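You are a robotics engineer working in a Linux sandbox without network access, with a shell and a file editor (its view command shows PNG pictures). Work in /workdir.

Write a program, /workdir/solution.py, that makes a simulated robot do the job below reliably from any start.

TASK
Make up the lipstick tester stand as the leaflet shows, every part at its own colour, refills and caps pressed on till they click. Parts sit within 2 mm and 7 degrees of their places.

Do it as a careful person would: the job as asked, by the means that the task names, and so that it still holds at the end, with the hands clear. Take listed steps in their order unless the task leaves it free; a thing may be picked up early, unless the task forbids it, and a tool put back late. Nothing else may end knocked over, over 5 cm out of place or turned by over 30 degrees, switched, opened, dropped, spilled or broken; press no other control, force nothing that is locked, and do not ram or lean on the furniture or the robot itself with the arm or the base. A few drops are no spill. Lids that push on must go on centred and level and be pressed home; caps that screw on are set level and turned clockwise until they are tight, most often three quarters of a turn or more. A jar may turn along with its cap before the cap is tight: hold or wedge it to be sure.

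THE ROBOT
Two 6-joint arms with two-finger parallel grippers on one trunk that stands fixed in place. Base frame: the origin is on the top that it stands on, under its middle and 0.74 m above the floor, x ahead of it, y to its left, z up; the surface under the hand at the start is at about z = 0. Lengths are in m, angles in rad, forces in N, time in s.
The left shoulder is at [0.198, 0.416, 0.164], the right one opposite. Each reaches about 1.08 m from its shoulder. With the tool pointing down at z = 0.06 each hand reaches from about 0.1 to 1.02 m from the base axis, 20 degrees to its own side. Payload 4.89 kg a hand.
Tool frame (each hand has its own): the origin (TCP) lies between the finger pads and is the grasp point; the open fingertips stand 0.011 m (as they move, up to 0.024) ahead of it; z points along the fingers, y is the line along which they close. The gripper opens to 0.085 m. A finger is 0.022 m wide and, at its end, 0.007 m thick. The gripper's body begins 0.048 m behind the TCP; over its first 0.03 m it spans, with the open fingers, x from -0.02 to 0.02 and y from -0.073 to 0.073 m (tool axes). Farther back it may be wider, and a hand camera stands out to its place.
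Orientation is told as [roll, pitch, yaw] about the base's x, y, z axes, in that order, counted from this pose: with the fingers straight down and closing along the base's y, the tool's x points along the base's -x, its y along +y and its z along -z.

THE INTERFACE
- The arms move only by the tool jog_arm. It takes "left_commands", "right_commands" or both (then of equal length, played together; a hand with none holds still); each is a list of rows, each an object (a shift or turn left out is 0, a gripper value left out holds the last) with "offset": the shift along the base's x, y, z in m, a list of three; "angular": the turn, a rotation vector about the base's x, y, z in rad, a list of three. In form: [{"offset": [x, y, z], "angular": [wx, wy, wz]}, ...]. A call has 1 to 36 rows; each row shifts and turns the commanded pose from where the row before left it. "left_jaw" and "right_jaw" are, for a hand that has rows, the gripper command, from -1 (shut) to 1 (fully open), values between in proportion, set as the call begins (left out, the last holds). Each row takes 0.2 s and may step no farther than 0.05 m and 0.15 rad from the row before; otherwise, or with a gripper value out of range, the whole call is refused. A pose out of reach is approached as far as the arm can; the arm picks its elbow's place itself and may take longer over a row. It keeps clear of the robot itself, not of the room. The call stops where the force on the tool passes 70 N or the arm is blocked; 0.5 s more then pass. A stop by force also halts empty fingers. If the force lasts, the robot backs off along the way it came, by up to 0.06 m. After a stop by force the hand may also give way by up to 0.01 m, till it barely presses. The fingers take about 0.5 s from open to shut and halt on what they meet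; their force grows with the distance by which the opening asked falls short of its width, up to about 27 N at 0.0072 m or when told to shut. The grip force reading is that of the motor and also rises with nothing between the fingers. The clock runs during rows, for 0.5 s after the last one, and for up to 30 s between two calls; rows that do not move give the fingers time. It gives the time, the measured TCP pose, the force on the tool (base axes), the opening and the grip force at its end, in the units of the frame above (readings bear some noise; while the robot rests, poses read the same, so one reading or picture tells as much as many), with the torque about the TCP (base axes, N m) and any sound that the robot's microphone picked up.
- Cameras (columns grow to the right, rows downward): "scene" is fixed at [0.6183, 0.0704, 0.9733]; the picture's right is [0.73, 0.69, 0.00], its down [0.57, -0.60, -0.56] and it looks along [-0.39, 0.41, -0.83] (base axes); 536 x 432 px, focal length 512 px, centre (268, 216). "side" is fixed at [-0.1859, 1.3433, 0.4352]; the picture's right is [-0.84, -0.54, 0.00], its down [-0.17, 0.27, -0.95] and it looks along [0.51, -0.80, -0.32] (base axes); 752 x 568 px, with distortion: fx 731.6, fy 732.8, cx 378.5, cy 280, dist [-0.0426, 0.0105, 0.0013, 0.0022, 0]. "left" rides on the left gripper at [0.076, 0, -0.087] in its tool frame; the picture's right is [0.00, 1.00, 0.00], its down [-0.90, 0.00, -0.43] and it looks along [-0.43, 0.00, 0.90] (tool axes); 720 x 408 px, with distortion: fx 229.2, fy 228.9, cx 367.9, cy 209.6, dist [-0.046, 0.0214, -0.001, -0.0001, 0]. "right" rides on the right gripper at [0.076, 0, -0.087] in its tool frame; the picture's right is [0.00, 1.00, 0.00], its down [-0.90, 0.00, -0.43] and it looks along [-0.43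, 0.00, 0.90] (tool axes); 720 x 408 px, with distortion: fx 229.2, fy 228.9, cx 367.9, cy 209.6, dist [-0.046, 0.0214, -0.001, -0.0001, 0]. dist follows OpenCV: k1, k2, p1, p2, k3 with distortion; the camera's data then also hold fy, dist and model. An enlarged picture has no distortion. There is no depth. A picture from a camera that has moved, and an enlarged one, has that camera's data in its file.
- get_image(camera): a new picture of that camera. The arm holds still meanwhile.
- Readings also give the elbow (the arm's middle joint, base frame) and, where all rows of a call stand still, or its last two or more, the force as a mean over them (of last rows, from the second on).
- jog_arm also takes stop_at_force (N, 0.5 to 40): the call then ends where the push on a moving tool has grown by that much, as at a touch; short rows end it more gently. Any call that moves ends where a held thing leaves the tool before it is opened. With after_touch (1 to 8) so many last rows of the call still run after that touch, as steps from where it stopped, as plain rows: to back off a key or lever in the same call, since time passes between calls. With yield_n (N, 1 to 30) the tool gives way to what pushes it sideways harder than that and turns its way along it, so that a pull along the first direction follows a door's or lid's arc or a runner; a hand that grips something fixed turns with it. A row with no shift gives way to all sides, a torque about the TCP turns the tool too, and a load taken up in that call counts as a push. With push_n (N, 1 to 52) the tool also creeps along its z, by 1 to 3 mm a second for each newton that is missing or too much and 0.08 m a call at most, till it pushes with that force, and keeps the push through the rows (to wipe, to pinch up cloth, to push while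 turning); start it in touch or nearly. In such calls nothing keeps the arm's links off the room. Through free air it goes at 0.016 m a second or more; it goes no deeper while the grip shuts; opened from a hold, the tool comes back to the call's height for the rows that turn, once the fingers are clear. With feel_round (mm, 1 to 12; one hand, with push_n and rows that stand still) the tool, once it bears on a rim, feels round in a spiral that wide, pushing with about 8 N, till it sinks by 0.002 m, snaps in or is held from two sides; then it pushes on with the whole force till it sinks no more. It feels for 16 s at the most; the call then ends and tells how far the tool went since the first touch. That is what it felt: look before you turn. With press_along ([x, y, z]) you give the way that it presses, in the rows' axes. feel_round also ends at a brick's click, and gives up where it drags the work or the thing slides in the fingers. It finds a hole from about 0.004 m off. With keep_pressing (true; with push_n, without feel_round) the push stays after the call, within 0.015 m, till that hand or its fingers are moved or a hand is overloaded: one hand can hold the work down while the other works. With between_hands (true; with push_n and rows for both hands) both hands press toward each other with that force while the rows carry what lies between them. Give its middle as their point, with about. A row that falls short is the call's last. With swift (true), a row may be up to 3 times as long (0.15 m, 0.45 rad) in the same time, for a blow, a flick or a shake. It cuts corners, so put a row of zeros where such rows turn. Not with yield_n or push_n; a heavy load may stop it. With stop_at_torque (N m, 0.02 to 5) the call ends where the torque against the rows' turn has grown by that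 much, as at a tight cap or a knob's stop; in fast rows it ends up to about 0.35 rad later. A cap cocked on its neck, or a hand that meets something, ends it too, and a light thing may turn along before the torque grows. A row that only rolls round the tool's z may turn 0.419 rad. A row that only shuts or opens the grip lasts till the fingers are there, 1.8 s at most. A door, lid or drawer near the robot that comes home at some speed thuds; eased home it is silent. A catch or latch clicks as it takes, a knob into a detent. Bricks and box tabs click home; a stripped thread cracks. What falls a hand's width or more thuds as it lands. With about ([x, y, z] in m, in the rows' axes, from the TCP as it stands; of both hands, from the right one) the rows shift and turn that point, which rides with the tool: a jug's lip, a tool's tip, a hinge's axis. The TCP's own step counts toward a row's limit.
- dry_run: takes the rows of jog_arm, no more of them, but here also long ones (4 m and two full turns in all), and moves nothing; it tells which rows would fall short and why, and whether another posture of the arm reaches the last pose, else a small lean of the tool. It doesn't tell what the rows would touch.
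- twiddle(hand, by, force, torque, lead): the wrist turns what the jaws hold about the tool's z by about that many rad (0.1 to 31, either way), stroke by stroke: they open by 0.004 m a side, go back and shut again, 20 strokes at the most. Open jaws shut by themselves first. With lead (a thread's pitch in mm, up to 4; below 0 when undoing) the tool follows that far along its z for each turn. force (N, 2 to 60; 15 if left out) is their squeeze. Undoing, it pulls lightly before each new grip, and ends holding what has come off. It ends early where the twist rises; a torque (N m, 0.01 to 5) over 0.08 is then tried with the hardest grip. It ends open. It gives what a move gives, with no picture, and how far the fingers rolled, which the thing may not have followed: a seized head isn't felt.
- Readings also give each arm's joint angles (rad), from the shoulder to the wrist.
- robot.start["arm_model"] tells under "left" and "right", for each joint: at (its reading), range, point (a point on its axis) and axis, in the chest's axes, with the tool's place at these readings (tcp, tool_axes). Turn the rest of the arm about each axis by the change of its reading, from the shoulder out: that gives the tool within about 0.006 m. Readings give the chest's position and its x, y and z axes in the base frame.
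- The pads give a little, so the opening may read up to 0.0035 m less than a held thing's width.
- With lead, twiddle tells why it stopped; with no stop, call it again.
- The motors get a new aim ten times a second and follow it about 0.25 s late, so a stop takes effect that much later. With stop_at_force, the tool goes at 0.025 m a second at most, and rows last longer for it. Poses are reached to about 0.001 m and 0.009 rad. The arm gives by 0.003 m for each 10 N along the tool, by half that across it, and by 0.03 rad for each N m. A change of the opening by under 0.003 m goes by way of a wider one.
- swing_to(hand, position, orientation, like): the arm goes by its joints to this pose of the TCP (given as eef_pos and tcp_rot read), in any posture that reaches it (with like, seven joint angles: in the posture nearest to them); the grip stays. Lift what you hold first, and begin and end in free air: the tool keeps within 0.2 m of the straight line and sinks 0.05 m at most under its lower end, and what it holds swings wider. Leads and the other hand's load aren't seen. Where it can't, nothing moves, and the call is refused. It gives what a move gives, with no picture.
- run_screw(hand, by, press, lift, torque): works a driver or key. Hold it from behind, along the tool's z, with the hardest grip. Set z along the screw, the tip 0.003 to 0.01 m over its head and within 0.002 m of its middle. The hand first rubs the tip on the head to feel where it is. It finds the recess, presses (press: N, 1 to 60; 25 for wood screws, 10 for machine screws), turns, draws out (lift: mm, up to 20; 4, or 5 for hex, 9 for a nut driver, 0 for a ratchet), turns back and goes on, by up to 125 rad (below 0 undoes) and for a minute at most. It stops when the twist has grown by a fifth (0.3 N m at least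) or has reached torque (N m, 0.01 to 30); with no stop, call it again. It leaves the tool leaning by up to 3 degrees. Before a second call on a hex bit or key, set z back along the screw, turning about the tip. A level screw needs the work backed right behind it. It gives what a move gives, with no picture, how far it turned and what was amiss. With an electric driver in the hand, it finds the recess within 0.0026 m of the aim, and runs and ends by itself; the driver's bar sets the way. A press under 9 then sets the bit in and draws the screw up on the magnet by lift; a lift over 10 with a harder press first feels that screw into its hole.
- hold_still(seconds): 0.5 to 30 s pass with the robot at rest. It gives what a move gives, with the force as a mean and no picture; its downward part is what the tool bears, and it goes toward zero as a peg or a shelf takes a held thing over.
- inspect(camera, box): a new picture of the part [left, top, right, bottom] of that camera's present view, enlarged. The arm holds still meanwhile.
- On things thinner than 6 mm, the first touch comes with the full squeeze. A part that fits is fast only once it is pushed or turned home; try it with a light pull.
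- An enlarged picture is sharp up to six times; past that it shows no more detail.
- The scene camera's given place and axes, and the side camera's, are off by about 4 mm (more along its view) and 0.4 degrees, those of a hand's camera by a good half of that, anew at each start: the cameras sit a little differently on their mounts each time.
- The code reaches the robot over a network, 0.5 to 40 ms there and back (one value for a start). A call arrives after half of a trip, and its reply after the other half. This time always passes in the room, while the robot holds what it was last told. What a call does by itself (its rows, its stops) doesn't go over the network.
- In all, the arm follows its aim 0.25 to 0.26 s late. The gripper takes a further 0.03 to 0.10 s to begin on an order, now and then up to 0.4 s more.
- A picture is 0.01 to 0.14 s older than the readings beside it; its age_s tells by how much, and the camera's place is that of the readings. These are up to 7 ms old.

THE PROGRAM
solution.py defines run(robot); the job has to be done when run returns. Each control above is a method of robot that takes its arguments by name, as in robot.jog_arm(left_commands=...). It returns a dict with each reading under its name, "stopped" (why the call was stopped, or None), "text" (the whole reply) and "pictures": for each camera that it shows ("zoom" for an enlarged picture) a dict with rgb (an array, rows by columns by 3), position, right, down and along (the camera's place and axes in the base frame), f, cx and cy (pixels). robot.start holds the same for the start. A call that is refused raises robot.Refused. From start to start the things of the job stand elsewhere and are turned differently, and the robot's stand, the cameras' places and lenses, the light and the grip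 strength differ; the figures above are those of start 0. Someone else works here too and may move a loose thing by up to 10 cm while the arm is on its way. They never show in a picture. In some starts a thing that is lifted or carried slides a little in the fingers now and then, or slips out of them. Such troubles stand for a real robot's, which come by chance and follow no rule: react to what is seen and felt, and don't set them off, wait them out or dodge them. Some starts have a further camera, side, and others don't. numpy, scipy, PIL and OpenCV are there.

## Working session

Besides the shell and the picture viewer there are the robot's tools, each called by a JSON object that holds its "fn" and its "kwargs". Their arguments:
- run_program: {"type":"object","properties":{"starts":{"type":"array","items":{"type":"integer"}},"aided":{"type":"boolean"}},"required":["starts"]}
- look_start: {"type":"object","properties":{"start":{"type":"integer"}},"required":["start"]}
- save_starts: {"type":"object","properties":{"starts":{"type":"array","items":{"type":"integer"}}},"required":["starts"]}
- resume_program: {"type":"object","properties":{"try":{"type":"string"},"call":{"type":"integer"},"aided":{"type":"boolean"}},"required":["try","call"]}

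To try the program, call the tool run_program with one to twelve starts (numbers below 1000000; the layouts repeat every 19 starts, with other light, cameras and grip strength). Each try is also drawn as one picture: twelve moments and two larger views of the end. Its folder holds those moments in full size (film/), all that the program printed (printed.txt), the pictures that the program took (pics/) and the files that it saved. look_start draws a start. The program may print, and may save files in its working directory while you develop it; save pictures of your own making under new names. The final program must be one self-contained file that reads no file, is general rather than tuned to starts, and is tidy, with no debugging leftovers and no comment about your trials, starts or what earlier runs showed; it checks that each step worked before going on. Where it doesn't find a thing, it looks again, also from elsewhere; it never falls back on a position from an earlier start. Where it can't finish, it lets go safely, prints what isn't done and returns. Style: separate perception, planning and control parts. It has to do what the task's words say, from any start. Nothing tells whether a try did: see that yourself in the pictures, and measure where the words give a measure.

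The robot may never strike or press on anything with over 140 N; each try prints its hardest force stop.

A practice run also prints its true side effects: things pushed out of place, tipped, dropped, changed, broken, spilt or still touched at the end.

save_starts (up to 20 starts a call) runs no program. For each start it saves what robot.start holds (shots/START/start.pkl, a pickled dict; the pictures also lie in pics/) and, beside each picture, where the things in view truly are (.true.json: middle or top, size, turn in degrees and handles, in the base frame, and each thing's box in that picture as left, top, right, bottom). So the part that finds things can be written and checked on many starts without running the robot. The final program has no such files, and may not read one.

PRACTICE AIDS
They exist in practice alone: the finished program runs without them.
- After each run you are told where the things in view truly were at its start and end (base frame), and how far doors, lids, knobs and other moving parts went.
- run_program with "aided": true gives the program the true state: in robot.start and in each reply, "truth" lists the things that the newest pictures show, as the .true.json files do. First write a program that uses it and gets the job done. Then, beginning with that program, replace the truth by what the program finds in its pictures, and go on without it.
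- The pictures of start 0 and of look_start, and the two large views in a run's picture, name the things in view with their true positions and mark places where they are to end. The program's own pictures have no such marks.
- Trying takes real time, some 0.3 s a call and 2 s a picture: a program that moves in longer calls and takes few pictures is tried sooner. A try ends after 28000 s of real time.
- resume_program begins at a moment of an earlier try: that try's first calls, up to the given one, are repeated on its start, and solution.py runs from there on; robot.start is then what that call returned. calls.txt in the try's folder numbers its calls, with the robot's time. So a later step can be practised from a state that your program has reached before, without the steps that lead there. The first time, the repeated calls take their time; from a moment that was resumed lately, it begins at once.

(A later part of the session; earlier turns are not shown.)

```bash
cd /workdir && ls && wc -l src/* && cat src/a_base.py
```

```text
build.sh
col1.py
col2.py
col3.py
col4.py
dev
e1.py
e2.py
exp_head.py
geo1.py
geo2.py
hm.py
hm2.py
kin0.py
kin_core.py
mont.py
obs.pkl
pics
runs
shots
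solution.py
src
src_v1
start0
t1.py
v
   284 src/a_base.py
   117 src/b_things.py
   365 src/c_see.py
   332 src/d_fine.py
   411 src/e_map.py
   485 src/f_plan.py
   127 src/g_hand.py
   480 src/h_job.py
  2601 total
"""Makes up the lipstick tester stand: four cases, four refills, four caps and the header sign.

The file has four parts: the model of the robot and the job, perception, planning and control.
"""
import contextlib
import copy
import functools
import itertools
from collections import Counter
from dataclasses import dataclass, field, replace

import cv2
import numpy as np
from scipy import ndimage
from scipy.optimize import linear_sum_assignment
from scipy.spatial.transform import Rotation

# ======================================================================================
# Model: geometry, the robot and the things of the job
# ======================================================================================

X, Y, Z = np.eye(3)
DOWN = np.diag([-1.0, 1.0, -1.0])


def turn(vector):
    """Rotation matrix of a rotation vector."""
    return Rotation.from_rotvec(vector).as_matrix()


def rotvec(matrix):
    return Rotation.from_matrix(matrix).as_rotvec()


def norm(v):
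    return np.linalg.norm(v, axis=-1)


def unit(v):
    return v / np.maximum(norm(v), 1e-12)[..., None]


def dot(a, b):
    return (a * b).sum(-1)


def wrap(angle, period=2 * np.pi):
    return (angle + period / 2) % period - period / 2


def combinations(*values):
    """Flat arrays that together run through all combinations of some values."""
    return [a.ravel() for a in np.meshgrid(*values)]


def heading(angle):
    """Level unit vector that points at this angle."""
    return np.stack([np.cos(angle), np.sin(angle), np.zeros_like(angle)], -1)


def bearing(v):
    return np.arctan2(v[..., 1], v[..., 0])


def frame(position=(0, 0, 0), rotation=np.eye(3)):
    """Poses are 4 x 4 matrices; most functions also take stacks of them."""
    position, rotation = np.asarray(position, float), np.asarray(rotation, float)
    pose = np.zeros(np.broadcast_shapes(position.shape[:-1], rotation.shape[:-2]) + (4, 4))
    pose[..., :3, :3], pose[..., :3, 3], pose[..., 3, 3] = rotation, position, 1
    return pose


def origin(pose):
    return pose[..., :3, 3]


def axes(pose):
    return pose[..., :3, :3]


def shifted(pose, offset):
    return frame(origin(pose) + offset, axes(pose))


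def carry(pose, points):
    """Points (n x 3) given in the frame of a pose, in the base frame."""
    return points @ np.swapaxes(axes(pose), -1, -2) + origin(pose)[..., None, :]


def between(a, b, count):
    """Poses on the straight way from a (left out) to b."""
    steps = np.arange(1, count + 1)[:, None] / count
    return frame(origin(a) + steps * (origin(b) - origin(a)), turn(steps * rotvec(axes(b) @ axes(a).T)) @ axes(a))


def segment_distance(points, a, b):
    share = np.clip(dot(points - a, b - a) / dot(b - a, b - a), 0, 1)
    return norm(points - a - share[..., None] * (b - a))


def pointing_down(position, yaw):
    """Tool pose with the fingers straight down and the camera looking toward this heading."""
    return frame(position, turn(np.multiply.outer(yaw, Z)) @ DOWN)


def square(half_x, half_y, x=0.0, y=0.0):
    return np.array([(x + a * half_x, y + b * half_y, 0) for a, b in ((1, 1), (-1, 1), (-1, -1), (1, -1))])


def circle(radius, corners=32):
    return radius * heading(np.arange(corners) * 2 * np.pi / corners)


class Prism:
    """A convex ring drawn up along z, with the paint of its side and of its ends."""

    def __init__(self, ring, low, high, side=None, ends=None):
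        self.ring, self.low, self.high, self.side, self.ends = ring, low, high, side, ends
        self.points = np.concatenate([ring + low * Z, ring + high * Z])
        self.outward = unit(np.cross(np.roll(ring, -1, 0) - ring, Z))
        self.normals, self.bounds = np.r_[self.outward, [-Z, Z]], np.r_[dot(self.outward, ring), -low, high]

    def skin(self, spacing):
        """Points spread over the surface."""
        rim = np.concatenate([np.linspace(a, b, int(norm(b - a) / spacing) + 1, endpoint=False)
                              for a, b in zip(self.ring, np.roll(self.ring, -1, 0))])
        levels = np.linspace(self.low, self.high, int((self.high - self.low) / spacing) + 2)
        return np.concatenate([rim + z * Z for z in levels] + [(rim[::2] + self.ring.mean(0)) / 2 + self.high * Z])

    def hides(self, eye, points, margin):
        """Whether the solid, grown by a margin, stands between the eye and each point."""
        start, end = self.normals @ eye - self.bounds - margin, points @ self.normals.T - self.bounds - margin
        share = start / np.where(start == end, 1e-12, start - end)
        enter = np.where(start > 0, np.where(end < 0, share, 2), 0).max(1)
        leave = np.where(end > 0, np.where(start < 0, share, -1), 1).min(1)
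        return enter < leave

    def edges(self, eye):
        """The edges that face the eye, each as its start, its end and a direction into the painted face (or 0)."""
        ring, ahead = self.ring, np.roll(self.ring, -1, 0)
        facing = (dot(eye - ring, self.outward) > 0) & bool(self.side)
        found = []
        for level, up in ((self.high, 1), (self.low, -1)):
            end_seen = bool(self.ends) and up * (eye[2] - level) > 0
            for k in np.flatnonzero(facing | end_seen):
                inward = 0 * Z if facing[k] and end_seen else -up * Z if facing[k] else -self.outward[k]
                found.append((ring[k] + level * Z, ahead[k] + level * Z, inward))
        for k in np.flatnonzero(facing != np.roll(facing, 1)):
            found.append((ring[k] + self.low * Z, ring[k] + self.high * Z, unit(ring.mean(0) - ring[k])))
        return np.array(found).reshape(-1, 3, 3)


class Plate(Prism):
    """A ring in x and z drawn out along y; it only serves to give edges."""

    def edges(self, eye):
        return super().edges(eye[[0, 2, 1]])[..., [0, 2, 1]]


FULL_OPENING = 0.085
PAD_HALF_WIDTH = 0.011
CAMERA_EYE = np.array([0.076, 0, -0.087])


def tip_reach(opening):
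    """How far the fingertips stand ahead of the TCP."""
    return np.sqrt(0.0571 ** 2 - (opening / 2 - 0.0049) ** 2) - 0.0329 + 0.0094 * opening


def hand_solids(opening):
    """The camera, the gripper's body and its fingers in the tool frame."""
    tip, half = tip_reach(opening), opening / 2
    solids = [Prism(square(0.016, 0.014, 0.082), -0.118, -0.083), Prism(circle(0.040, 12), -0.16, -0.078),
              Prism(square(0.015, 0.069), -0.092, -0.078), Prism(square(0.0105, 0.02, -0.0455), -0.12, -0.085),
              Prism(square(0.02, 0.02), -0.078, -0.06)]
    for side in (-1, 1):
        for width, inner, outer, back, front in ((0.011, half, half + 0.008, tip - 0.010, tip),
                                                 (0.011, half, half + 0.015, tip - 0.036, tip - 0.010),
                                                 (0.018, half + 0.004, half + 0.030, tip - 0.052, tip - 0.036),
                                                 (0.020, 0.004, min(0.073, half + 0.05), -0.078, tip - 0.060)):
            solids.append(Prism(square(width, (outer - inner) / 2, 0, side * (outer + inner) / 2), back, front))
    return solids


class Arm:
    """Kinematics of one arm, and how far its hand keeps from the robot's own body."""

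    JOINTS = [0, 1, 3, 4, 5, 6]

    def __init__(self, name, start):
        model, chest = start["arm_model"][name], np.array(start["chest position"])
        points = np.array(model["point"])[self.JOINTS] + chest
        spins = np.array(model["axis"])[self.JOINTS]
        self.limits = np.array(model["range"])[self.JOINTS]
        self.sense, self.base = np.sign(spins[0, 2]), points[0]
        side = self.sense * spins[1]
        self.shoulder_out, self.elbow_out, self.wrist_out = (points[[1, 2, 4]] - points[0]) @ side
        self.upper, self.fore = (norm(v - (v @ side) * side) for v in np.diff(points[1:4], axis=0))
        to_tool = np.array(model["tcp"]) + chest - points[4]
        self.wrist, self.tool = abs(to_tool @ spins[4]), to_tool @ np.array(model["tool_axes"])[2]

    def joints(self, pose):
        """Inverse kinematics with the elbow up; NaN where the pose is out of reach."""
        ahead = pose[..., :3, 2]
        flange = origin(pose) - self.tool * ahead - self.base
        with np.errstate(invalid="ignore"):
            swing = bearing(flange) - self.sense * np.arcsin(self.wrist_out / norm(flange[..., :2]))
            out, across = heading(swing), heading(swing + np.pi / 2)
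            link = unit(np.cross(ahead, across))
            wrist = flange - self.wrist * link
            far, high = dot(wrist, out), wrist[..., 2]
            elbow = np.arccos((far ** 2 + high ** 2 - self.upper ** 2 - self.fore ** 2) / (2 * self.upper * self.fore))
        lift = np.arctan2(far, high) - np.arctan2(self.fore * np.sin(elbow), self.upper + self.fore * np.cos(elbow))
        pitch = wrap(lift + elbow - np.arctan2(-link[..., 2], dot(link, out)) - 1.8) + 1.8
        lean = wrap(np.pi / 2 - np.arctan2(self.sense * dot(ahead, across), dot(ahead, np.cross(across, link))))
        back = -pose[..., :3, 0]
        roll = -self.sense * np.arctan2(dot(back, np.cross(link, ahead)), dot(back, link))
        return np.stack([self.sense * wrap(swing), lift, elbow, pitch, lean, roll], -1)

    def links(self, q):
        """Forward kinematics: the tool's pose and the corner points of the arm."""
        swing = self.sense * q[..., 0]
        out, across = heading(swing), heading(swing + np.pi / 2)
        side = self.sense * across
        lift, lean, roll = q[..., 1:2], q[..., 4:5] - np.pi / 2, -self.sense * q[..., 5:6]
        bend = lift + q[..., 2:3]
        pitch = bend - q[..., 3:4]
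        upper = self.upper * (np.cos(lift) * Z + np.sin(lift) * out)
        elbow = self.base + self.elbow_out * side + upper
        wrist1 = elbow + self.fore * (np.cos(bend) * Z + np.sin(bend) * out)
        wrist2 = wrist1 + (self.wrist_out - self.elbow_out) * side
        link = np.cos(pitch) * out - np.sin(pitch) * Z
        ahead = np.cos(lean) * np.cross(across, link) - np.sin(lean) * side
        first = -np.cos(roll) * link - np.sin(roll) * np.cross(link, ahead)
        flange = wrist2 + self.wrist * link
        pose = frame(flange + self.tool * ahead, np.stack([first, np.cross(ahead, first), ahead], -1))
        return dict(pose=pose, side=side, shoulder=self.base + self.shoulder_out * side, upper=upper,
                    elbow=elbow, wrist1=wrist1, wrist2=wrist2, flange=flange)

    def capsules(self, q):
        """The arm as capsules (end, end, radius), from its foot to the hand's body."""
        k = self.links(q)
        base, shoulder, side = self.base + 0 * k["side"], k["shoulder"], k["side"]
        foot = base * (1, 1, 0)
        return [(foot - 0.01 * Z, foot + 0.044 * Z, 0.092),
                (foot + 0.063 * Z, base + 0.02 * Z, 0.0863),
                (shoulder - 0.1 * side, shoulder + 0.02 * side, 0.0687),
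                (shoulder, shoulder + 0.4 * k["upper"], 0.089),
                (shoulder, shoulder + k["upper"], 0.07),
                (shoulder + k["upper"], k["elbow"], 0.07),
                (k["elbow"], k["wrist1"], 0.055),
                (k["wrist1"] - 0.02 * side, k["wrist2"], 0.055),
                (k["wrist2"], k["flange"], 0.055),
                (k["flange"], origin(k["pose"]) - 0.03 * k["pose"][..., :3, 2], 0.08)]

    def shoulder_gap(self, q, points):
        """Least gap from the shoulder, with the bulge of its housing, and from the upper arm to some points."""
        housing, bulge, upper = (segment_distance(points, a[..., None, :], b[..., None, :]) - r for a, b, r in self.capsules(q)[2:5])
        bulge = np.maximum(bulge + 0.005, self.base[2] - 0.07 - points[..., 2])
        return np.min([housing, bulge, upper], (0, -1), initial=1)

    def clearance(self, q, opening, others=()):
        """Least gap from the hand and wrist to the arm's root and to other capsules; -1 beyond the joints' range."""
        k = self.links(q)
        tip, half = tip_reach(opening), opening / 2
        balls = [(0.0788, 0, -0.1052, 0.0201)] + [(0, 0, z, 0.0551) for z in (-0.1, -0.14, -0.18, -0.22)]
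        for s in (-1, 1):
            balls += [(0, s * (half - 0.0028), tip + 0.0035, 0.0024), (0, s * (half + 0.0024), tip - 0.0161, 0.0135),
                      (0, s * (half + 0.0134), tip - 0.0579, 0.0221), (0, s * 0.0398, -0.0797, 0.0289)]
        balls = np.array(balls)
        link = unit(k["flange"] - k["wrist2"])
        wrist = [k["wrist2"] + d * link for d in (-0.02, 0.02, 0.06, 0.1)]
        wrist += [k["wrist1"] + d * k["side"] for d in (-0.02, 0.03, 0.08)]
        centres = np.concatenate([carry(k["pose"], balls[:, :3]), np.stack(wrist, -2)], -2)
        radii = np.r_[balls[:, 3], [0.0337] * 4, [0.0527] * 3]
        gaps = [(segment_distance(centres, a[..., None, :], b[..., None, :]) - radii).min(-1) - r
                for a, b, r in self.capsules(q)[:4] + list(others)]
        forearm = np.stack([k["elbow"] + d * (k["wrist1"] - k["elbow"]) for d in np.linspace(0, 1, 7)], -2)
        gaps += [segment_distance(forearm, a, b).min(-1) - r - 0.05 for a, b, r in others]
        within = ((q > self.limits[:, 0] + 0.04) & (q < self.limits[:, 1] - 0.04)).all(-1) & (q[..., 2] > 0.3)
        return np.where(within, np.min(gaps, 0), -1.0)


TRUNK = [(0.0 * Z, 0.2 * Z - 0.03 * X, 0.07), (0.2 * Z - 0.045 * X, 0.8 * Z - 0.225 * X, 0.055)]
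```

```bash
cd /workdir && cat src/g_hand.py && cat dev/w2.py
```

```text
# ======================================================================================
# Control
# ======================================================================================

# Lengths of a row of jog_arm.
FAST, GENTLE, SLOW, CREEP = 0.045, 0.02, 0.005, 0.001

# The idle arm's first five joints.
PARKED = np.array([0.5, 0.0, 1.05, 2.62, np.pi / 2])


class Trouble(Exception):
    """A step did not go as planned; the robot has to look again."""


class Hand:
    """One arm with its gripper and its camera."""

    def __init__(self, robot, name):
        self.robot, self.name, self.arm = robot, name, Arm(name, robot.start)
        self.reply, self.clicked = robot.start, False
        self.aim = self.pose
        self.camera = Camera(robot.start["pictures"][name], self.pose)

    @property
    def pose(self):
        rotation = Rotation.from_euler("xyz", self.reply[self.name + "_tcp_rot"]).as_matrix() @ DOWN
        return frame(self.reply[self.name + "_eef_pos"], rotation)

    @property
    def q(self):
        return np.array(self.reply[self.name + "_joint angles"])[Arm.JOINTS]

    @property
    def opening(self):
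        return self.reply[self.name + "_gripper_width"]

    @property
    def force(self):
        return np.array(self.reply[self.name + "_force"])

    def play(self, rows, **options):
        """Runs rows of jog_arm; tells whether they ran to their end."""
        for first in range(0, len(rows), 36):
            try:
                self.reply = self.robot.jog_arm(**{self.name + "_commands": rows[first:first + 36]}, **options)
            except self.robot.Refused as refusal:
                self.aim = self.pose
                raise Trouble("a move was refused") from refusal
            self.clicked |= any(sound in str(self.reply.get("heard")) for sound in ("snap", "click"))
            if self.reply["stopped"] or any("out of reach" in key for key in self.reply):
                self.aim = self.pose
                return False
        return True

    def rows_along(self, path, step):
        """Rows of even length that lead from the present aim through the poses of a path."""
        poses = np.concatenate([self.aim[None], path])
        shifts, turns = np.diff(origin(poses), axis=0), rotvec(axes(poses[1:]) @ np.swapaxes(axes(poses[:-1]), 1, 2))
        done = np.r_[0, np.cumsum(np.maximum(norm(shifts) / step, norm(turns) / min(0.14, 0.03 + 4 * step)) + 1e-9)]
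        at = np.interp(np.linspace(0, done[-1], int(done[-1]) + 2), done, np.arange(len(poses)))
        leg = np.minimum(at.astype(int), len(path) - 1)
        share = (at - leg)[:, None]
        places, rotations = origin(poses[leg]) + share * shifts[leg], turn(share * turns[leg]) @ axes(poses[leg])
        self.aim = path[-1]
        offsets, spins = np.diff(places, axis=0), rotvec(rotations[1:] @ np.swapaxes(rotations[:-1], 1, 2))
        return [{"offset": offset.tolist(), "angular": spin.tolist()} for offset, spin in zip(offsets, spins)]

    def travel(self, legs):
        """Moves through free air, gently on the legs up and down and fast across; tells whether it arrived."""
        rows = []
        for k, leg in enumerate(legs):
            rows += self.rows_along(leg, FAST if k == 1 else GENTLE) + [{}]
        miss = norm(origin(self.pose) - origin(self.aim)) if self.play(rows) else np.inf
        if miss > 0.003:
            self.aim = self.pose
        return miss < 0.012

    def swing(self, *goals):
        """Moves through free air by the joints."""
        stops = self.arm.joints(np.array([self.aim, *goals]))
        path = self.arm.links(np.concatenate([np.linspace(a, b, 30)[1:] for a, b in zip(stops, stops[1:])]))["pose"]
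        return self.play(self.rows_along(path, FAST) + [{}])

    def shift_to(self, goal, step, **options):
        """Moves straight to a pose, and learns from where the tool ends how it follows its aim."""
        arrived = self.play(self.rows_along(goal[None], step), **options)
        miss = origin(self.pose) - origin(goal)
        if arrived and step <= SLOW and norm(self.force) < 4:
            self.aim = frame(origin(goal) + (0.3 if norm(miss) < 0.003 else 1) * miss, axes(self.pose))
        return arrived

    def feel_round(self):
        """With the held part bearing on a rim, feels round for the hole."""
        self.play([{}] * 3, push_n=8, feel_round=5, press_along=[0, 0, -1])
        self.aim = self.pose

    def drag(self, path):
        """Leads the tool through some poses while it presses down on what lies under it, and lifts it off."""
        self.play([{}] * 3 + self.rows_along(path, 2 * SLOW), push_n=14, press_along=[0, 0, -1], stop_at_force=25)
        self.play([{"offset": [0, 0, GENTLE]}] * 2 + [{}])
        self.aim = self.pose

    def set_opening(self, opening):
        self.play([{}, {}], **{self.name + "_jaw": float(np.clip(2 * opening / FULL_OPENING - 1, -1, 1))})

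    def view(self, points=None):
        """A new picture: the whole one, or enlarged round some points of the room."""
        if points is None:
            picture = self.robot.get_image(camera=self.name)["pictures"][self.name]
        else:
            picture = self.robot.inspect(camera=self.name, box=self.box_round(points))["pictures"]["zoom"]
        return View(picture, self.pose, self.opening, self.camera, self.arm.capsules(self.q)[:5])

    def box_round(self, points):
        """The part of the camera's picture that holds some points of the room."""
        picture = self.robot.start["pictures"][self.name]
        size = np.array(picture["rgb"].shape[1::-1])
        inside = carry(np.linalg.inv(self.pose), points) - CAMERA_EYE
        seen = inside @ self.camera.mount
        pixels = picture["f"] * seen[:, :2] / np.maximum(seen[:, 2:], 0.02) + (picture["cx"], picture["cy"])
        low, high = np.clip(pixels.min(0) - 14, 0, size), np.clip(pixels.max(0) + 14, 0, size)
        half = size / 2 * np.clip(((high - low) / size).max(), 0.33, 0.95)
        middle = np.clip((low + high) / 2, half, size - half)
        return [int(v) for v in np.r_[middle - half, middle + half]]
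from rl import *
import re
from scipy.optimize import minimize
st,D=pickle.load(open('/workdir/runs/036_start0/dry.pkl','rb')); arm=c.Arm('left',st)
ok,bad=[],[]
for o,Q,t in D:
    m=re.search(r"row (\d+): the arm would meet",t)
    if m: n=int(m.group(1))-1; ok.append(np.r_[o,Q[n-1]]); bad.append(np.r_[o,Q[n]])
    else: ok.append(np.r_[o,Q[-1]])
ok.append(np.r_[0.0343,-1.05,0.48,2.53,3.04,2.747,-1.592]); bad.append(np.r_[0.0343,-1.05,0.42,2.53,2.97,2.747,-1.592])
ok,bad=np.array(ok),np.array(bad)
def gaps(S,p):
    k=arm.links(S[:,1:]); half=S[:,0]/2; tip=c.tip_reach(S[:,0]); o=0*half
    B=[]
    for s in(-1,1): B+=[(o,s*(half-0.0028),tip+0.0035,o+0.0024),(o,s*(half+0.0024),tip-0.0161,o+0.0135),(o,s*(half+0.0134),tip-0.0579,o+0.0221),(o,o+s*0.0398,o-0.0797,o+0.0289)]
    B=np.array(B).transpose(2,0,1); C=c.carry(k['pose'],B[...,:3])
    a=k['wrist1']-p[0]*k['side']; d=c.unit(k['elbow']-k['wrist1'])
    g1=c.segment_distance(C,(a+p[1]*d)[:,None],(a+0.39*d)[:,None])-B[...,3]-p[2]
    g2=c.segment_distance(C,(k['wrist1']-p[3]*k['side'])[:,None],(k['wrist1']+0.08*k['side'])[:,None])-B[...,3]-p[4]
    return np.stack([g1,g2])
for p in ([0,0,.055,.02,.055],):
    G=gaps(bad,p); print(np.percentile(G.min(2),(0,25,50,75,100),axis=1).T, np.bincount(G[0].argmin(1)%4))
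    print(np.percentile(gaps(ok,p).min(2),(0,5,25),axis=1).T)
def loss(p): return (np.maximum(gaps(bad,p).min((0,2)),0)**2).sum()+(np.minimum(gaps(ok,p).min((0,2)),0)**2).sum()
for p0 in ([0,0,.055,.02,.055],[0,0.05,.04,.05,.05],[0.02,0,.05,.06,.06]):
    r=minimize(lambda p:1e6*loss(p),p0,method='Nelder-Mead'); print(r.x,r.fun,gaps(bad,r.x).min((0,2)).max(),gaps(ok,r.x).min((0,2)).min())
```

```bash
cd /workdir && cat src/h_job.py
```

```text
# Rings round the arm's base from which the table is surveyed: reach, height and bearings in degrees.
SURVEY_RINGS = ((0.30, 0.24, np.linspace(110, -85, 8)), (0.48, 0.30, np.linspace(-72, 75, 7)))
FAR_RING = (0.70, 0.30, (-48, -62))

# The forces at which one push after another stops while a part is pressed home.
PRESSES = (5, 12, 17, 24)
MOST_SETBACKS = 9


class NoHold(Trouble):
    """The fingers cannot get at a part."""


class Job:
    """The steps of the leaflet, each checked by eye and by feel."""

    def __init__(self, robot):
        self.hand, self.idle = Hand(robot, "left"), Hand(robot, "right")
        self.faults = (Trouble, robot.Refused, ValueError, IndexError, cv2.error)
        self.scene, self.others = None, TRUNK
        self.held, self.in_hand = None, None
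        self.lost, self.setbacks, self.doubts, self.moves = set(), Counter(), Counter(), Counter()

    # ----- Looking

    def park_idle_arm(self):
        """Raises the right arm out of the left one's way."""
        last = np.r_[PARKED, self.idle.q[5]]
        first = np.r_[self.idle.q[0], last[1:3], last[2] + 0.6, last[4:]]
        self.idle.swing(*self.idle.arm.links(np.array([first, last]))["pose"])
        self.others = TRUNK + self.idle.arm.capsules(self.idle.q)

    def ring_views(self, ring, earlier=()):
        """Views from a circle round the arm's base, as far as it lies over the table and can be reached."""
        reach, height, azimuths = ring
        views = []
        for azimuth in np.radians(azimuths):
            pose = survey_pose(self.hand.arm.base, reach, azimuth, height)
            below = origin(pose) * (1, 1, 0) + circle(0.08, 12)
            if self.scene:
                if not self.scene.on_table(origin(pose), 0.08) or not self.try_to_go(pose):
                    continue
            elif not earlier or max(view.sample("table", below).mean() for view in earlier) > 0.2:
                self.hand.swing(pose)
            else:
                continue
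            views.append(self.hand.view())
        return views

    def views_of(self, thing, count, height, zoom=False):
        """Views of a thing from several sides."""
        poses = self.planner(thing.key).viewpoints(thing, self.hand.opening, self.hand.q, count, height, self.load())
        return [self.hand.view(thing.corners if zoom else None) for pose in poses if self.try_to_go(pose)]

    def first_survey(self):
        """Finds the stand, the parts and the clutter, and calibrates the camera on the stand."""
        camera, base = self.hand.camera, self.hand.arm.base
        views = self.ring_views(SURVEY_RINGS[0])
        camera.balance(views)
        views += self.ring_views(SURVEY_RINGS[1], views)
        stand, colours = find_stand(views)
        if not stand:
            views += self.ring_views(FAR_RING, views)
            stand, colours = find_stand(views)
        if not stand:
            raise Trouble("the stand is not to be seen")
        stand = calibrate(camera, stand, best_views(views, stand.middle, 6))
        self.scene = survey_scene(views, stand, colours, [base, self.idle.arm.base])
        places = [(part.middle - base)[:2] for part in self.scene.loose.values()]
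        if len(places) < sum(map(len, STEPS)) or any(norm(place) > 0.56 and place[1] < 0 for place in places):
            views += self.ring_views(FAR_RING)
            self.scene = survey_scene(views, stand, colours, [base, self.idle.arm.base])
        close = self.views_of(stand, 3, 0.17, zoom=True)
        if all(see_stand(view, self.scene) for view in close):
            self.scene.stand = calibrate(camera, stand, close + best_views(views, stand.middle, 3))
        else:
            self.find_stand_again()

    def find_stand_again(self):
        """Looks down on the stand; tells whether it has moved."""
        last = self.scene.stand
        for count in (1, 3):
            stand = locate_stand(self.views_of(last, count, 0.24), self.scene)
            if stand:
                self.scene.stand = stand
                view = self.hand.view(stand.corners)
                self.scene.stand = see_stand(view, self.scene, self.held and self.carried) or stand
                return norm(stand.corners - last.corners).max() > 0.003
        raise Trouble("the stand is not to be seen")

    def finds(self, key, views, enough):
        """Notes the loose parts that some views show; tells whether this one is among them."""
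        if len(views) < 2:
            return False
        found = [part for part in find_parts(views, self.scene)
                 if (part.score > enough if part.key == key else self.scene.is_news(part) and shown_whole(part, views))]
        self.scene.note(found)
        return any(part.key == key for part in found)

    def finds_at(self, key, spot):
        """Looks closely at a place; tells whether this part is there."""
        if key == SIGN:
            views = self.views_of(spot, 4, 0.17, zoom=spot.score > 0.5)
            part = len(views) > 1 and find_fallen_sign(views, self.scene, spot.middle)
        else:
            views = self.views_of(spot, 3, 0.125, zoom=True)
            part = len(views) > 1 and key[0] == "cap" and find_upturned_cap(key[1], views, self.scene, spot.middle)
        if part and part.score > 0.55:
            self.scene.note([part])
            return True
        return key != SIGN and self.finds(key, views, 0.3)

    def search(self, key):
        """Looks for a part round where it was, then all over the table, and closely at all that may be it."""
        scene, last = self.scene, self.scene.loose.get(key)
        for everywhere in (False, True) if last else (True,):
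            if everywhere:
                views = [view for ring in (*SURVEY_RINGS, FAR_RING) for view in self.ring_views(ring)]
            else:
                views = self.views_of(last, 4, 0.2)
            if len(views) < 2:
                continue
            scene.stand = locate_stand(views, scene) or scene.stand
            if key[0] == "refill":
                scene.note_rack(find_rack(views))
            if self.finds(key, views, 0.55):
                return
            if key != SIGN and (everywhere or norm(last.middle - scene.seat(*key).middle) < 0.1):
                seated = see_seated(key, self.stand_views(), scene)
                if seated:
                    return scene.note([seated])
            for spot in leads(key, views, scene)[:3]:
                if self.finds_at(key, spot):
                    return scene.searched.clear()
                scene.searched.append(spot)
            if everywhere and self.finds(key, views, 0.25):
                return
        del scene.searched[:-6]
        raise Trouble("a part is not to be seen")

    def stand_views(self):
        """Close views of the stand and of all that is in it."""
        views = self.views_of(replace(self.scene.stand, kind="display"), 3, 0.19, zoom=True)
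        seen = [see_stand(view, self.scene) for view in views]
        if not views or not all(seen):
            self.find_stand_again()
            return self.views_of(replace(self.scene.stand, kind="display"), 3, 0.19, zoom=True)
        self.scene.stand = fit_edges(self.scene.stand, views, "xyw", self.scene.fixtures()[1:])
        return views

    def review(self):
        """Looks whether all that was seated is still home; what is not has to be done again."""
        views, good = self.stand_views(), True
        for key in self.scene.topmost():
            seen = see_seated(key, views, self.scene)
            if not is_home(seen, self.scene) and self.doubts[key, "review"] < 2:
                self.doubts[key, "review"] += 1
                self.scene.loose[key] = seen or self.scene.seat(*key)
                self.scene.seated.remove(key)
                self.lost |= set() if seen else {key}
                good = False
        return good

    # ----- Moving

    def planner(self, key=None):
        return Planner(self.hand.arm, self.others, self.scene, key or (self.held.key if self.held else None))

    @property
    def carried(self):
        """The held part where it is now."""
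        return replace(self.held, pose=self.hand.pose @ self.in_hand)

    def load(self):
        """Points on the held part in the tool's frame, or None."""
        return load_points(self.carried, self.hand.pose) if self.held else None

    def try_to_go(self, goal):
        """Travels to a tool pose, if there is a free way."""
        legs = self.planner().route(self.hand.aim, goal, self.hand.opening, self.load())
        if legs:
            arrived = self.hand.travel(legs)
            self.check_grip()
            if not arrived:
                raise Trouble("the arm did not get where it was sent")
        return bool(legs)

    def go(self, goal):
        """Travels to a tool pose."""
        if not self.try_to_go(goal):
            raise Trouble("there is no free way")

    def check_grip(self):
        """Notes where a part left the fingers, if it has."""
        if self.held and not fills(self.hand.opening, self.carried, self.hand.pose):
            part, self.held = self.carried, None
            self.scene.loose[part.key] = replace(part, pose=shifted(part.pose, -part.corners[:, 2].min() * Z))
            raise Trouble("the part is not in the fingers")

    def doubt(self, part, why):
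        """Gives up an attempt over a doubtful picture; after two, a part that searches keep finding is trusted."""
        self.doubts[part.key, why] += 1
        if self.doubts[part.key, why] <= 2 or part.score < 0.45:
            if part.score < 0.45:
                self.scene.rejected.append(part)
            raise Trouble(why)
        return part

    # ----- Handling

    def approach(self, key, homeward):
        """Brings the open fingers before a part; gives it, the grip's pose and whether it can go straight home."""
        hand, part, views, examined = self.hand, self.scene.loose[key], [], key == SIGN
        for _ in range(5):
            planner = self.planner(key)
            if self.scene.over_seat(part):
                seat = self.scene.seat(*key)
                proud = (origin(part.pose) - origin(seat.pose)) * Z
                part = replace(part, pose=shifted(nearest_like(seat, part.pose), proud))
                plan = planner.pressing(part, hand.q)
            else:
                plan = planner.transfer(part, hand.q, 8.0 * self.moves[key], homeward)[1]
            if plan is None:
                raise NoHold("there is no way to take the part")
            pose, hold, direct = plan
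            if abs(hand.opening - hold.opening) > 0.002:
                hand.set_opening(hold.opening)
            if self.scene.over_seat(part) or not posture(part):
                self.go(backed(pose, HOVER))
                return part, pose, direct
            in_sight = planner.sight(backed(pose, HOVER)[None], part)[0] > 0.6
            lookouts = [] if in_sight else planner.viewpoints(part, hand.opening, hand.q, 1, 0.125)
            self.go(lookouts[0] if lookouts else backed(pose, HOVER))
            views.append(hand.view(None if key == SIGN else part.corners))
            seen = see_loose(part, views[-1], self.scene, views[:-1]) or self.doubt(part, "the part is not where it was")
            self.scene.note([replace(seen, score=part.score)])
            if seen.score < 0.6 and not examined:
                examined = True
                self.finds_at(key, seen)
            elif norm(seen.middle - part.middle) < 0.005 and norm(rotvec(axes(seen.pose) @ axes(part.pose).T)) < 0.15:
                if lookouts:
                    self.go(backed(pose, HOVER))
                return self.scene.loose[key], seen.pose @ np.linalg.inv(part.pose) @ pose, direct
            part = self.scene.loose[key]
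        raise Trouble("the part does not hold still")

    def grip(self, part, pose):
        """Closes the fingers on a part and sees how it sits in them; backs off if anything is amiss."""
        hand, opening = self.hand, self.hand.opening
        hand.shift_to(backed(pose, HOVER - 0.01), SLOW)
        try:
            if not hand.shift_to(backed(pose, 0.008), SLOW, stop_at_force=4) or not hand.shift_to(pose, 2 * CREEP, stop_at_force=4):
                if norm(origin(hand.pose) - origin(pose)) > 0.004:
                    raise Trouble("the fingers met something")
            hand.set_opening(0)
            if not fills(hand.opening, part, hand.pose):
                raise Trouble("the fingers did not close on the part")
            in_sight = posture(part) and self.planner(part.key).sight(hand.pose[None], part)[0] > 0.6
            part = clamped(part, hand.pose, hand.opening)
            if in_sight:
                part = see_gripped(part, hand.view(part.corners)) or self.doubt(part, "the part is not seen in the fingers")
            self.held, self.in_hand = part, np.linalg.inv(hand.pose) @ part.pose
        except Trouble:
            hand.set_opening(opening)
            hand.shift_to(backed(pose, HOVER), SLOW)
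            raise

    def look_at_held(self, view):
        """Learns from a view how the part now sits in the fingers."""
        seen = see_held(self.carried, view) or self.carried
        self.in_hand = np.linalg.inv(view.tool) @ seen.pose

    def let_go(self, lift):
        """Opens the fingers a little and draws them straight up, or straight back if one is under the part."""
        self.scene.loose[self.held.key] = self.carried
        self.lost.discard(self.held.key)
        self.hand.set_opening(max(self.hand.opening, span(self.carried, self.hand.pose)) + AJAR)
        self.held = None
        way = Z if abs(self.hand.aim[2, 1]) < 0.5 else -self.hand.aim[:3, 2]
        self.hand.shift_to(shifted(self.hand.aim, 0.015 * way), SLOW)
        self.hand.shift_to(shifted(self.hand.aim, (lift - 0.015) * way), GENTLE)

    def set_down(self):
        """Stands or lays the held part on a free spot of the table, or else puts it back where it was."""
        goal = self.held.pose
        if self.held.kind != "sign":
            cost, spot = self.planner().setting_down(self.carried, np.linalg.inv(self.in_hand), self.hand.q)
            goal = spot if np.isfinite(cost) else goal
        self.moves[self.held.key] += 1
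        self.go(shifted(goal, 0.04 * Z) @ np.linalg.inv(self.in_hand))
        self.look_at_held(self.hand.view(self.carried.corners))
        pose, part = goal @ np.linalg.inv(self.in_hand), replace(self.held, pose=goal)
        if self.hand.shift_to(shifted(pose, 0.008 * Z), SLOW, stop_at_force=3):
            self.hand.shift_to(shifted(pose, -0.004 * Z), CREEP, stop_at_force=2)
        self.let_go(0.04)
        self.scene.note([part])

    def line_up(self):
        """Brings the held part just over its seat; gives the tool's pose with the part home."""
        hand, kind, key = self.hand, self.held.kind, self.held.key
        goal, stand_checked = None, False
        for _ in range(8):
            hold = np.linalg.inv(self.in_hand)
            if goal is None:
                (cost, goal), height = self.planner().fitting(self.held, hold, hand.q), SAFE_HEIGHT
                if not np.isfinite(cost):
                    raise Trouble("the part cannot go home in this hold")
            pose = shifted(goal, (height - SEAT[kind]) * Z) @ hold
            if height == SAFE_HEIGHT:
                self.go(pose)
            else:
                hand.shift_to(frame(origin(pose) * (1, 1, 0) + origin(hand.aim)[2] * Z, axes(pose)), SLOW)
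                hand.shift_to(pose, SLOW, stop_at_force=4)
                self.check_grip()
            view = hand.view(np.concatenate([self.carried.corners, swatch_middles(self.scene.stand.pose)]))
            self.look_at_held(view)
            if key == SIGN and height == SAFE_HEIGHT:
                self.in_hand = np.linalg.inv(view.tool) @ by_its_end(self.carried, view).pose
            stand = see_stand(view, self.scene, self.carried)
            if not stand_checked and (stand is None or stand is self.scene.stand and height == SAFE_HEIGHT):
                stand_checked, goal = not self.find_stand_again(), None
                continue
            self.scene.stand = stand or self.scene.stand
            goal = nearest_like(self.scene.seat(*key), self.carried.pose)
            change = np.linalg.inv(pose) @ shifted(goal, (height - SEAT[kind]) * Z) @ np.linalg.inv(self.in_hand)
            if norm(origin(change)) > 0.006 or norm(rotvec(axes(change))) > 0.08:
                goal = None
            elif height == SAFE_HEIGHT:
                height = MOUTH[kind] + 0.008
            else:
                home = goal @ np.linalg.inv(self.in_hand)
                hand.shift_to(shifted(home, (MOUTH[kind] + 0.003 - SEAT[kind]) * Z), 2 * CREEP, stop_at_force=4)
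                return home
        raise Trouble("the part does not line up")

    def press_home(self, home):
        """Lowers the held part into its seat and presses until it is home or clicks; tells whether it did."""
        hand, snaps, felt_round = self.hand, self.held.kind in ("refill", "cap"), self.held.kind == "sign"
        hand.clicked, presses = False, list(PRESSES)
        while presses:
            touched = not hand.shift_to(shifted(home, -0.008 * Z), CREEP, stop_at_force=presses.pop(0))
            self.check_grip()
            short = origin(hand.pose)[2] - origin(home)[2]
            if not touched or hand.clicked and snaps or short < 0.003 and not snaps:
                return touched or hand.clicked
            if short > 0.01:
                if felt_round:
                    return False
                felt_round = True
                hand.feel_round()
                self.check_grip()
                home = frame(origin(hand.pose) * (1, 1, 0) + origin(home)[2] * Z, axes(home))
                presses = list(PRESSES)
            elif not snaps and len(presses) < len(PRESSES) - 1:
                return True
        return True

    def release(self):
        """Lets go of a part in its seat, and sees that it is home."""
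        key, scene = self.held.key, self.scene
        self.let_go(0.05 if key[0] in ("cap", "sign") else SAFE_HEIGHT - SEAT[key[0]] - 0.03)
        view = self.hand.view(np.concatenate([scene.seat(*key).corners, swatch_middles(scene.stand.pose)]))
        scene.stand = see_stand(view, scene, scene.seat(*key)) or scene.stand
        seen = see_seated(key, [view], scene)
        if not is_home(seen, scene) or seen.score < 0.7:
            seen = see_seated(key, self.stand_views(), scene)
        if not is_home(seen, scene) and self.doubts[key, "release"] < 2:
            self.doubts[key, "release"] += 1
            if seen is None:
                self.lost.add(key)
                raise Trouble("the part is not in its seat")
            return scene.note([seen])
        scene.seated.add(key)
        del scene.loose[key]

    def take(self, key, homeward=True):
        """Finds a part and grips it; tells whether it can go home in this hold."""
        if key in self.lost or key not in self.scene.loose:
            self.search(key)
        self.lost.add(key)
        part, pose, direct = self.approach(key, homeward)
        self.grip(part, pose)
        return direct

    def lift(self, height):
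        self.hand.shift_to(shifted(self.hand.aim, height * Z), SLOW)
        self.check_grip()

    def make_room(self, key):
        """Moves the loose neighbour that keeps the fingers from a part; with none, looks closer at the clutter."""
        other = self.planner(key).blocker(self.scene.loose[key], self.hand.q)
        if not other:
            self.scene.carve(self.views_of(self.scene.loose[key], 4, 0.2))
            raise Trouble("there is no way to take the part")
        self.setbacks[key] += 1
        self.take(other.key, homeward=False)
        self.lift(rise(self.held))
        self.set_down()

    def slide_sign(self):
        """Slides the fallen sign toward the table's edge; the last stretch comes only after a fresh look."""
        hand, sign, planner = self.hand, self.scene.loose[SIGN], self.planner(SIGN)
        path = planner.slide_path(sign, hand.q)
        tools = [] if path is None else planner.dragging(sign, path if len(path) < 11 else path[:-5])
        if len(tools) < 2:
            raise Trouble("there is no way to take the sign")
        self.moves[SIGN] += 1
        hand.set_opening(FULL_OPENING)
        self.go(shifted(tools[0], 0.04 * Z))
        hand.shift_to(shifted(tools[0], -0.008 * Z), SLOW, stop_at_force=3)
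        hand.drag(shifted(tools[1:], (origin(hand.aim) - origin(tools[0]))[2] * Z))
        self.scene.loose[SIGN] = replace(sign, pose=path[len(tools) - 1])

    def bring_home(self, key):
        """One attempt: takes a part, and either presses it home or puts it where it can be taken better."""
        try:
            direct = self.take(key)
        except NoHold:
            return self.slide_sign() if key == SIGN else self.make_room(key)
        if self.scene.over_seat(self.held):
            self.press_home(shifted(self.hand.aim, (SEAT[key[0]] - origin(self.held.pose)[2]) * Z))
            return self.release()
        self.lift(rise(self.held))
        if not direct:
            return self.set_down()
        for last_try in (False, True):
            if self.press_home(self.line_up()) or key == SIGN and last_try:
                return self.release()
            self.lift(MOUTH[key[0]] + 0.02 - origin(self.carried.pose)[2])
        self.set_down()
        self.review()
        raise Trouble("the part does not go in")

    def empty_hand(self):
        """After a trouble: puts down what the fingers still hold."""
        for _ in range(2):
            with contextlib.suppress(*self.faults):
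                if self.held:
                    self.set_down()
        if self.held:
            self.hand.shift_to(shifted(self.hand.aim, -self.carried.corners[:, 2].min() * Z), SLOW, stop_at_force=3)
            self.let_go(0.06)

    def stand_back(self):
        """Takes the hand up, clear of everything."""
        with contextlib.suppress(*self.faults):
            if self.scene and not self.views_of(self.scene.stand, 1, 0.24):
                self.lift(0.05)

    def work(self):
        """Does part after part, with a review after each step, until all is home or a part had too many setbacks."""
        self.park_idle_arm()
        self.first_survey()
        step = "case"
        while step:
            key = next_part(self.scene, self.hand.arm.base, self.setbacks)
            if self.setbacks[key] + self.moves[key] // 2 >= MOST_SETBACKS:
                return
            try:
                if key and key[0] == step:
                    self.bring_home(key)
                elif self.review():
                    step = key and key[0]
            except self.faults:
                self.setbacks[key] += 1
                self.empty_hand()


def run(robot):
    job = Job(robot)
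    try:
        job.work()
    except job.faults as fault:
        print("Stopped:", fault)
    job.stand_back()
    seated = job.scene.seated if job.scene else set()
    undone = [f"{colour} {kind}".strip() for step in STEPS for kind, colour in step if (kind, colour) not in seated]
    print("Not done: " + ", ".join(undone) if undone else "The tester stand is made up.")
```

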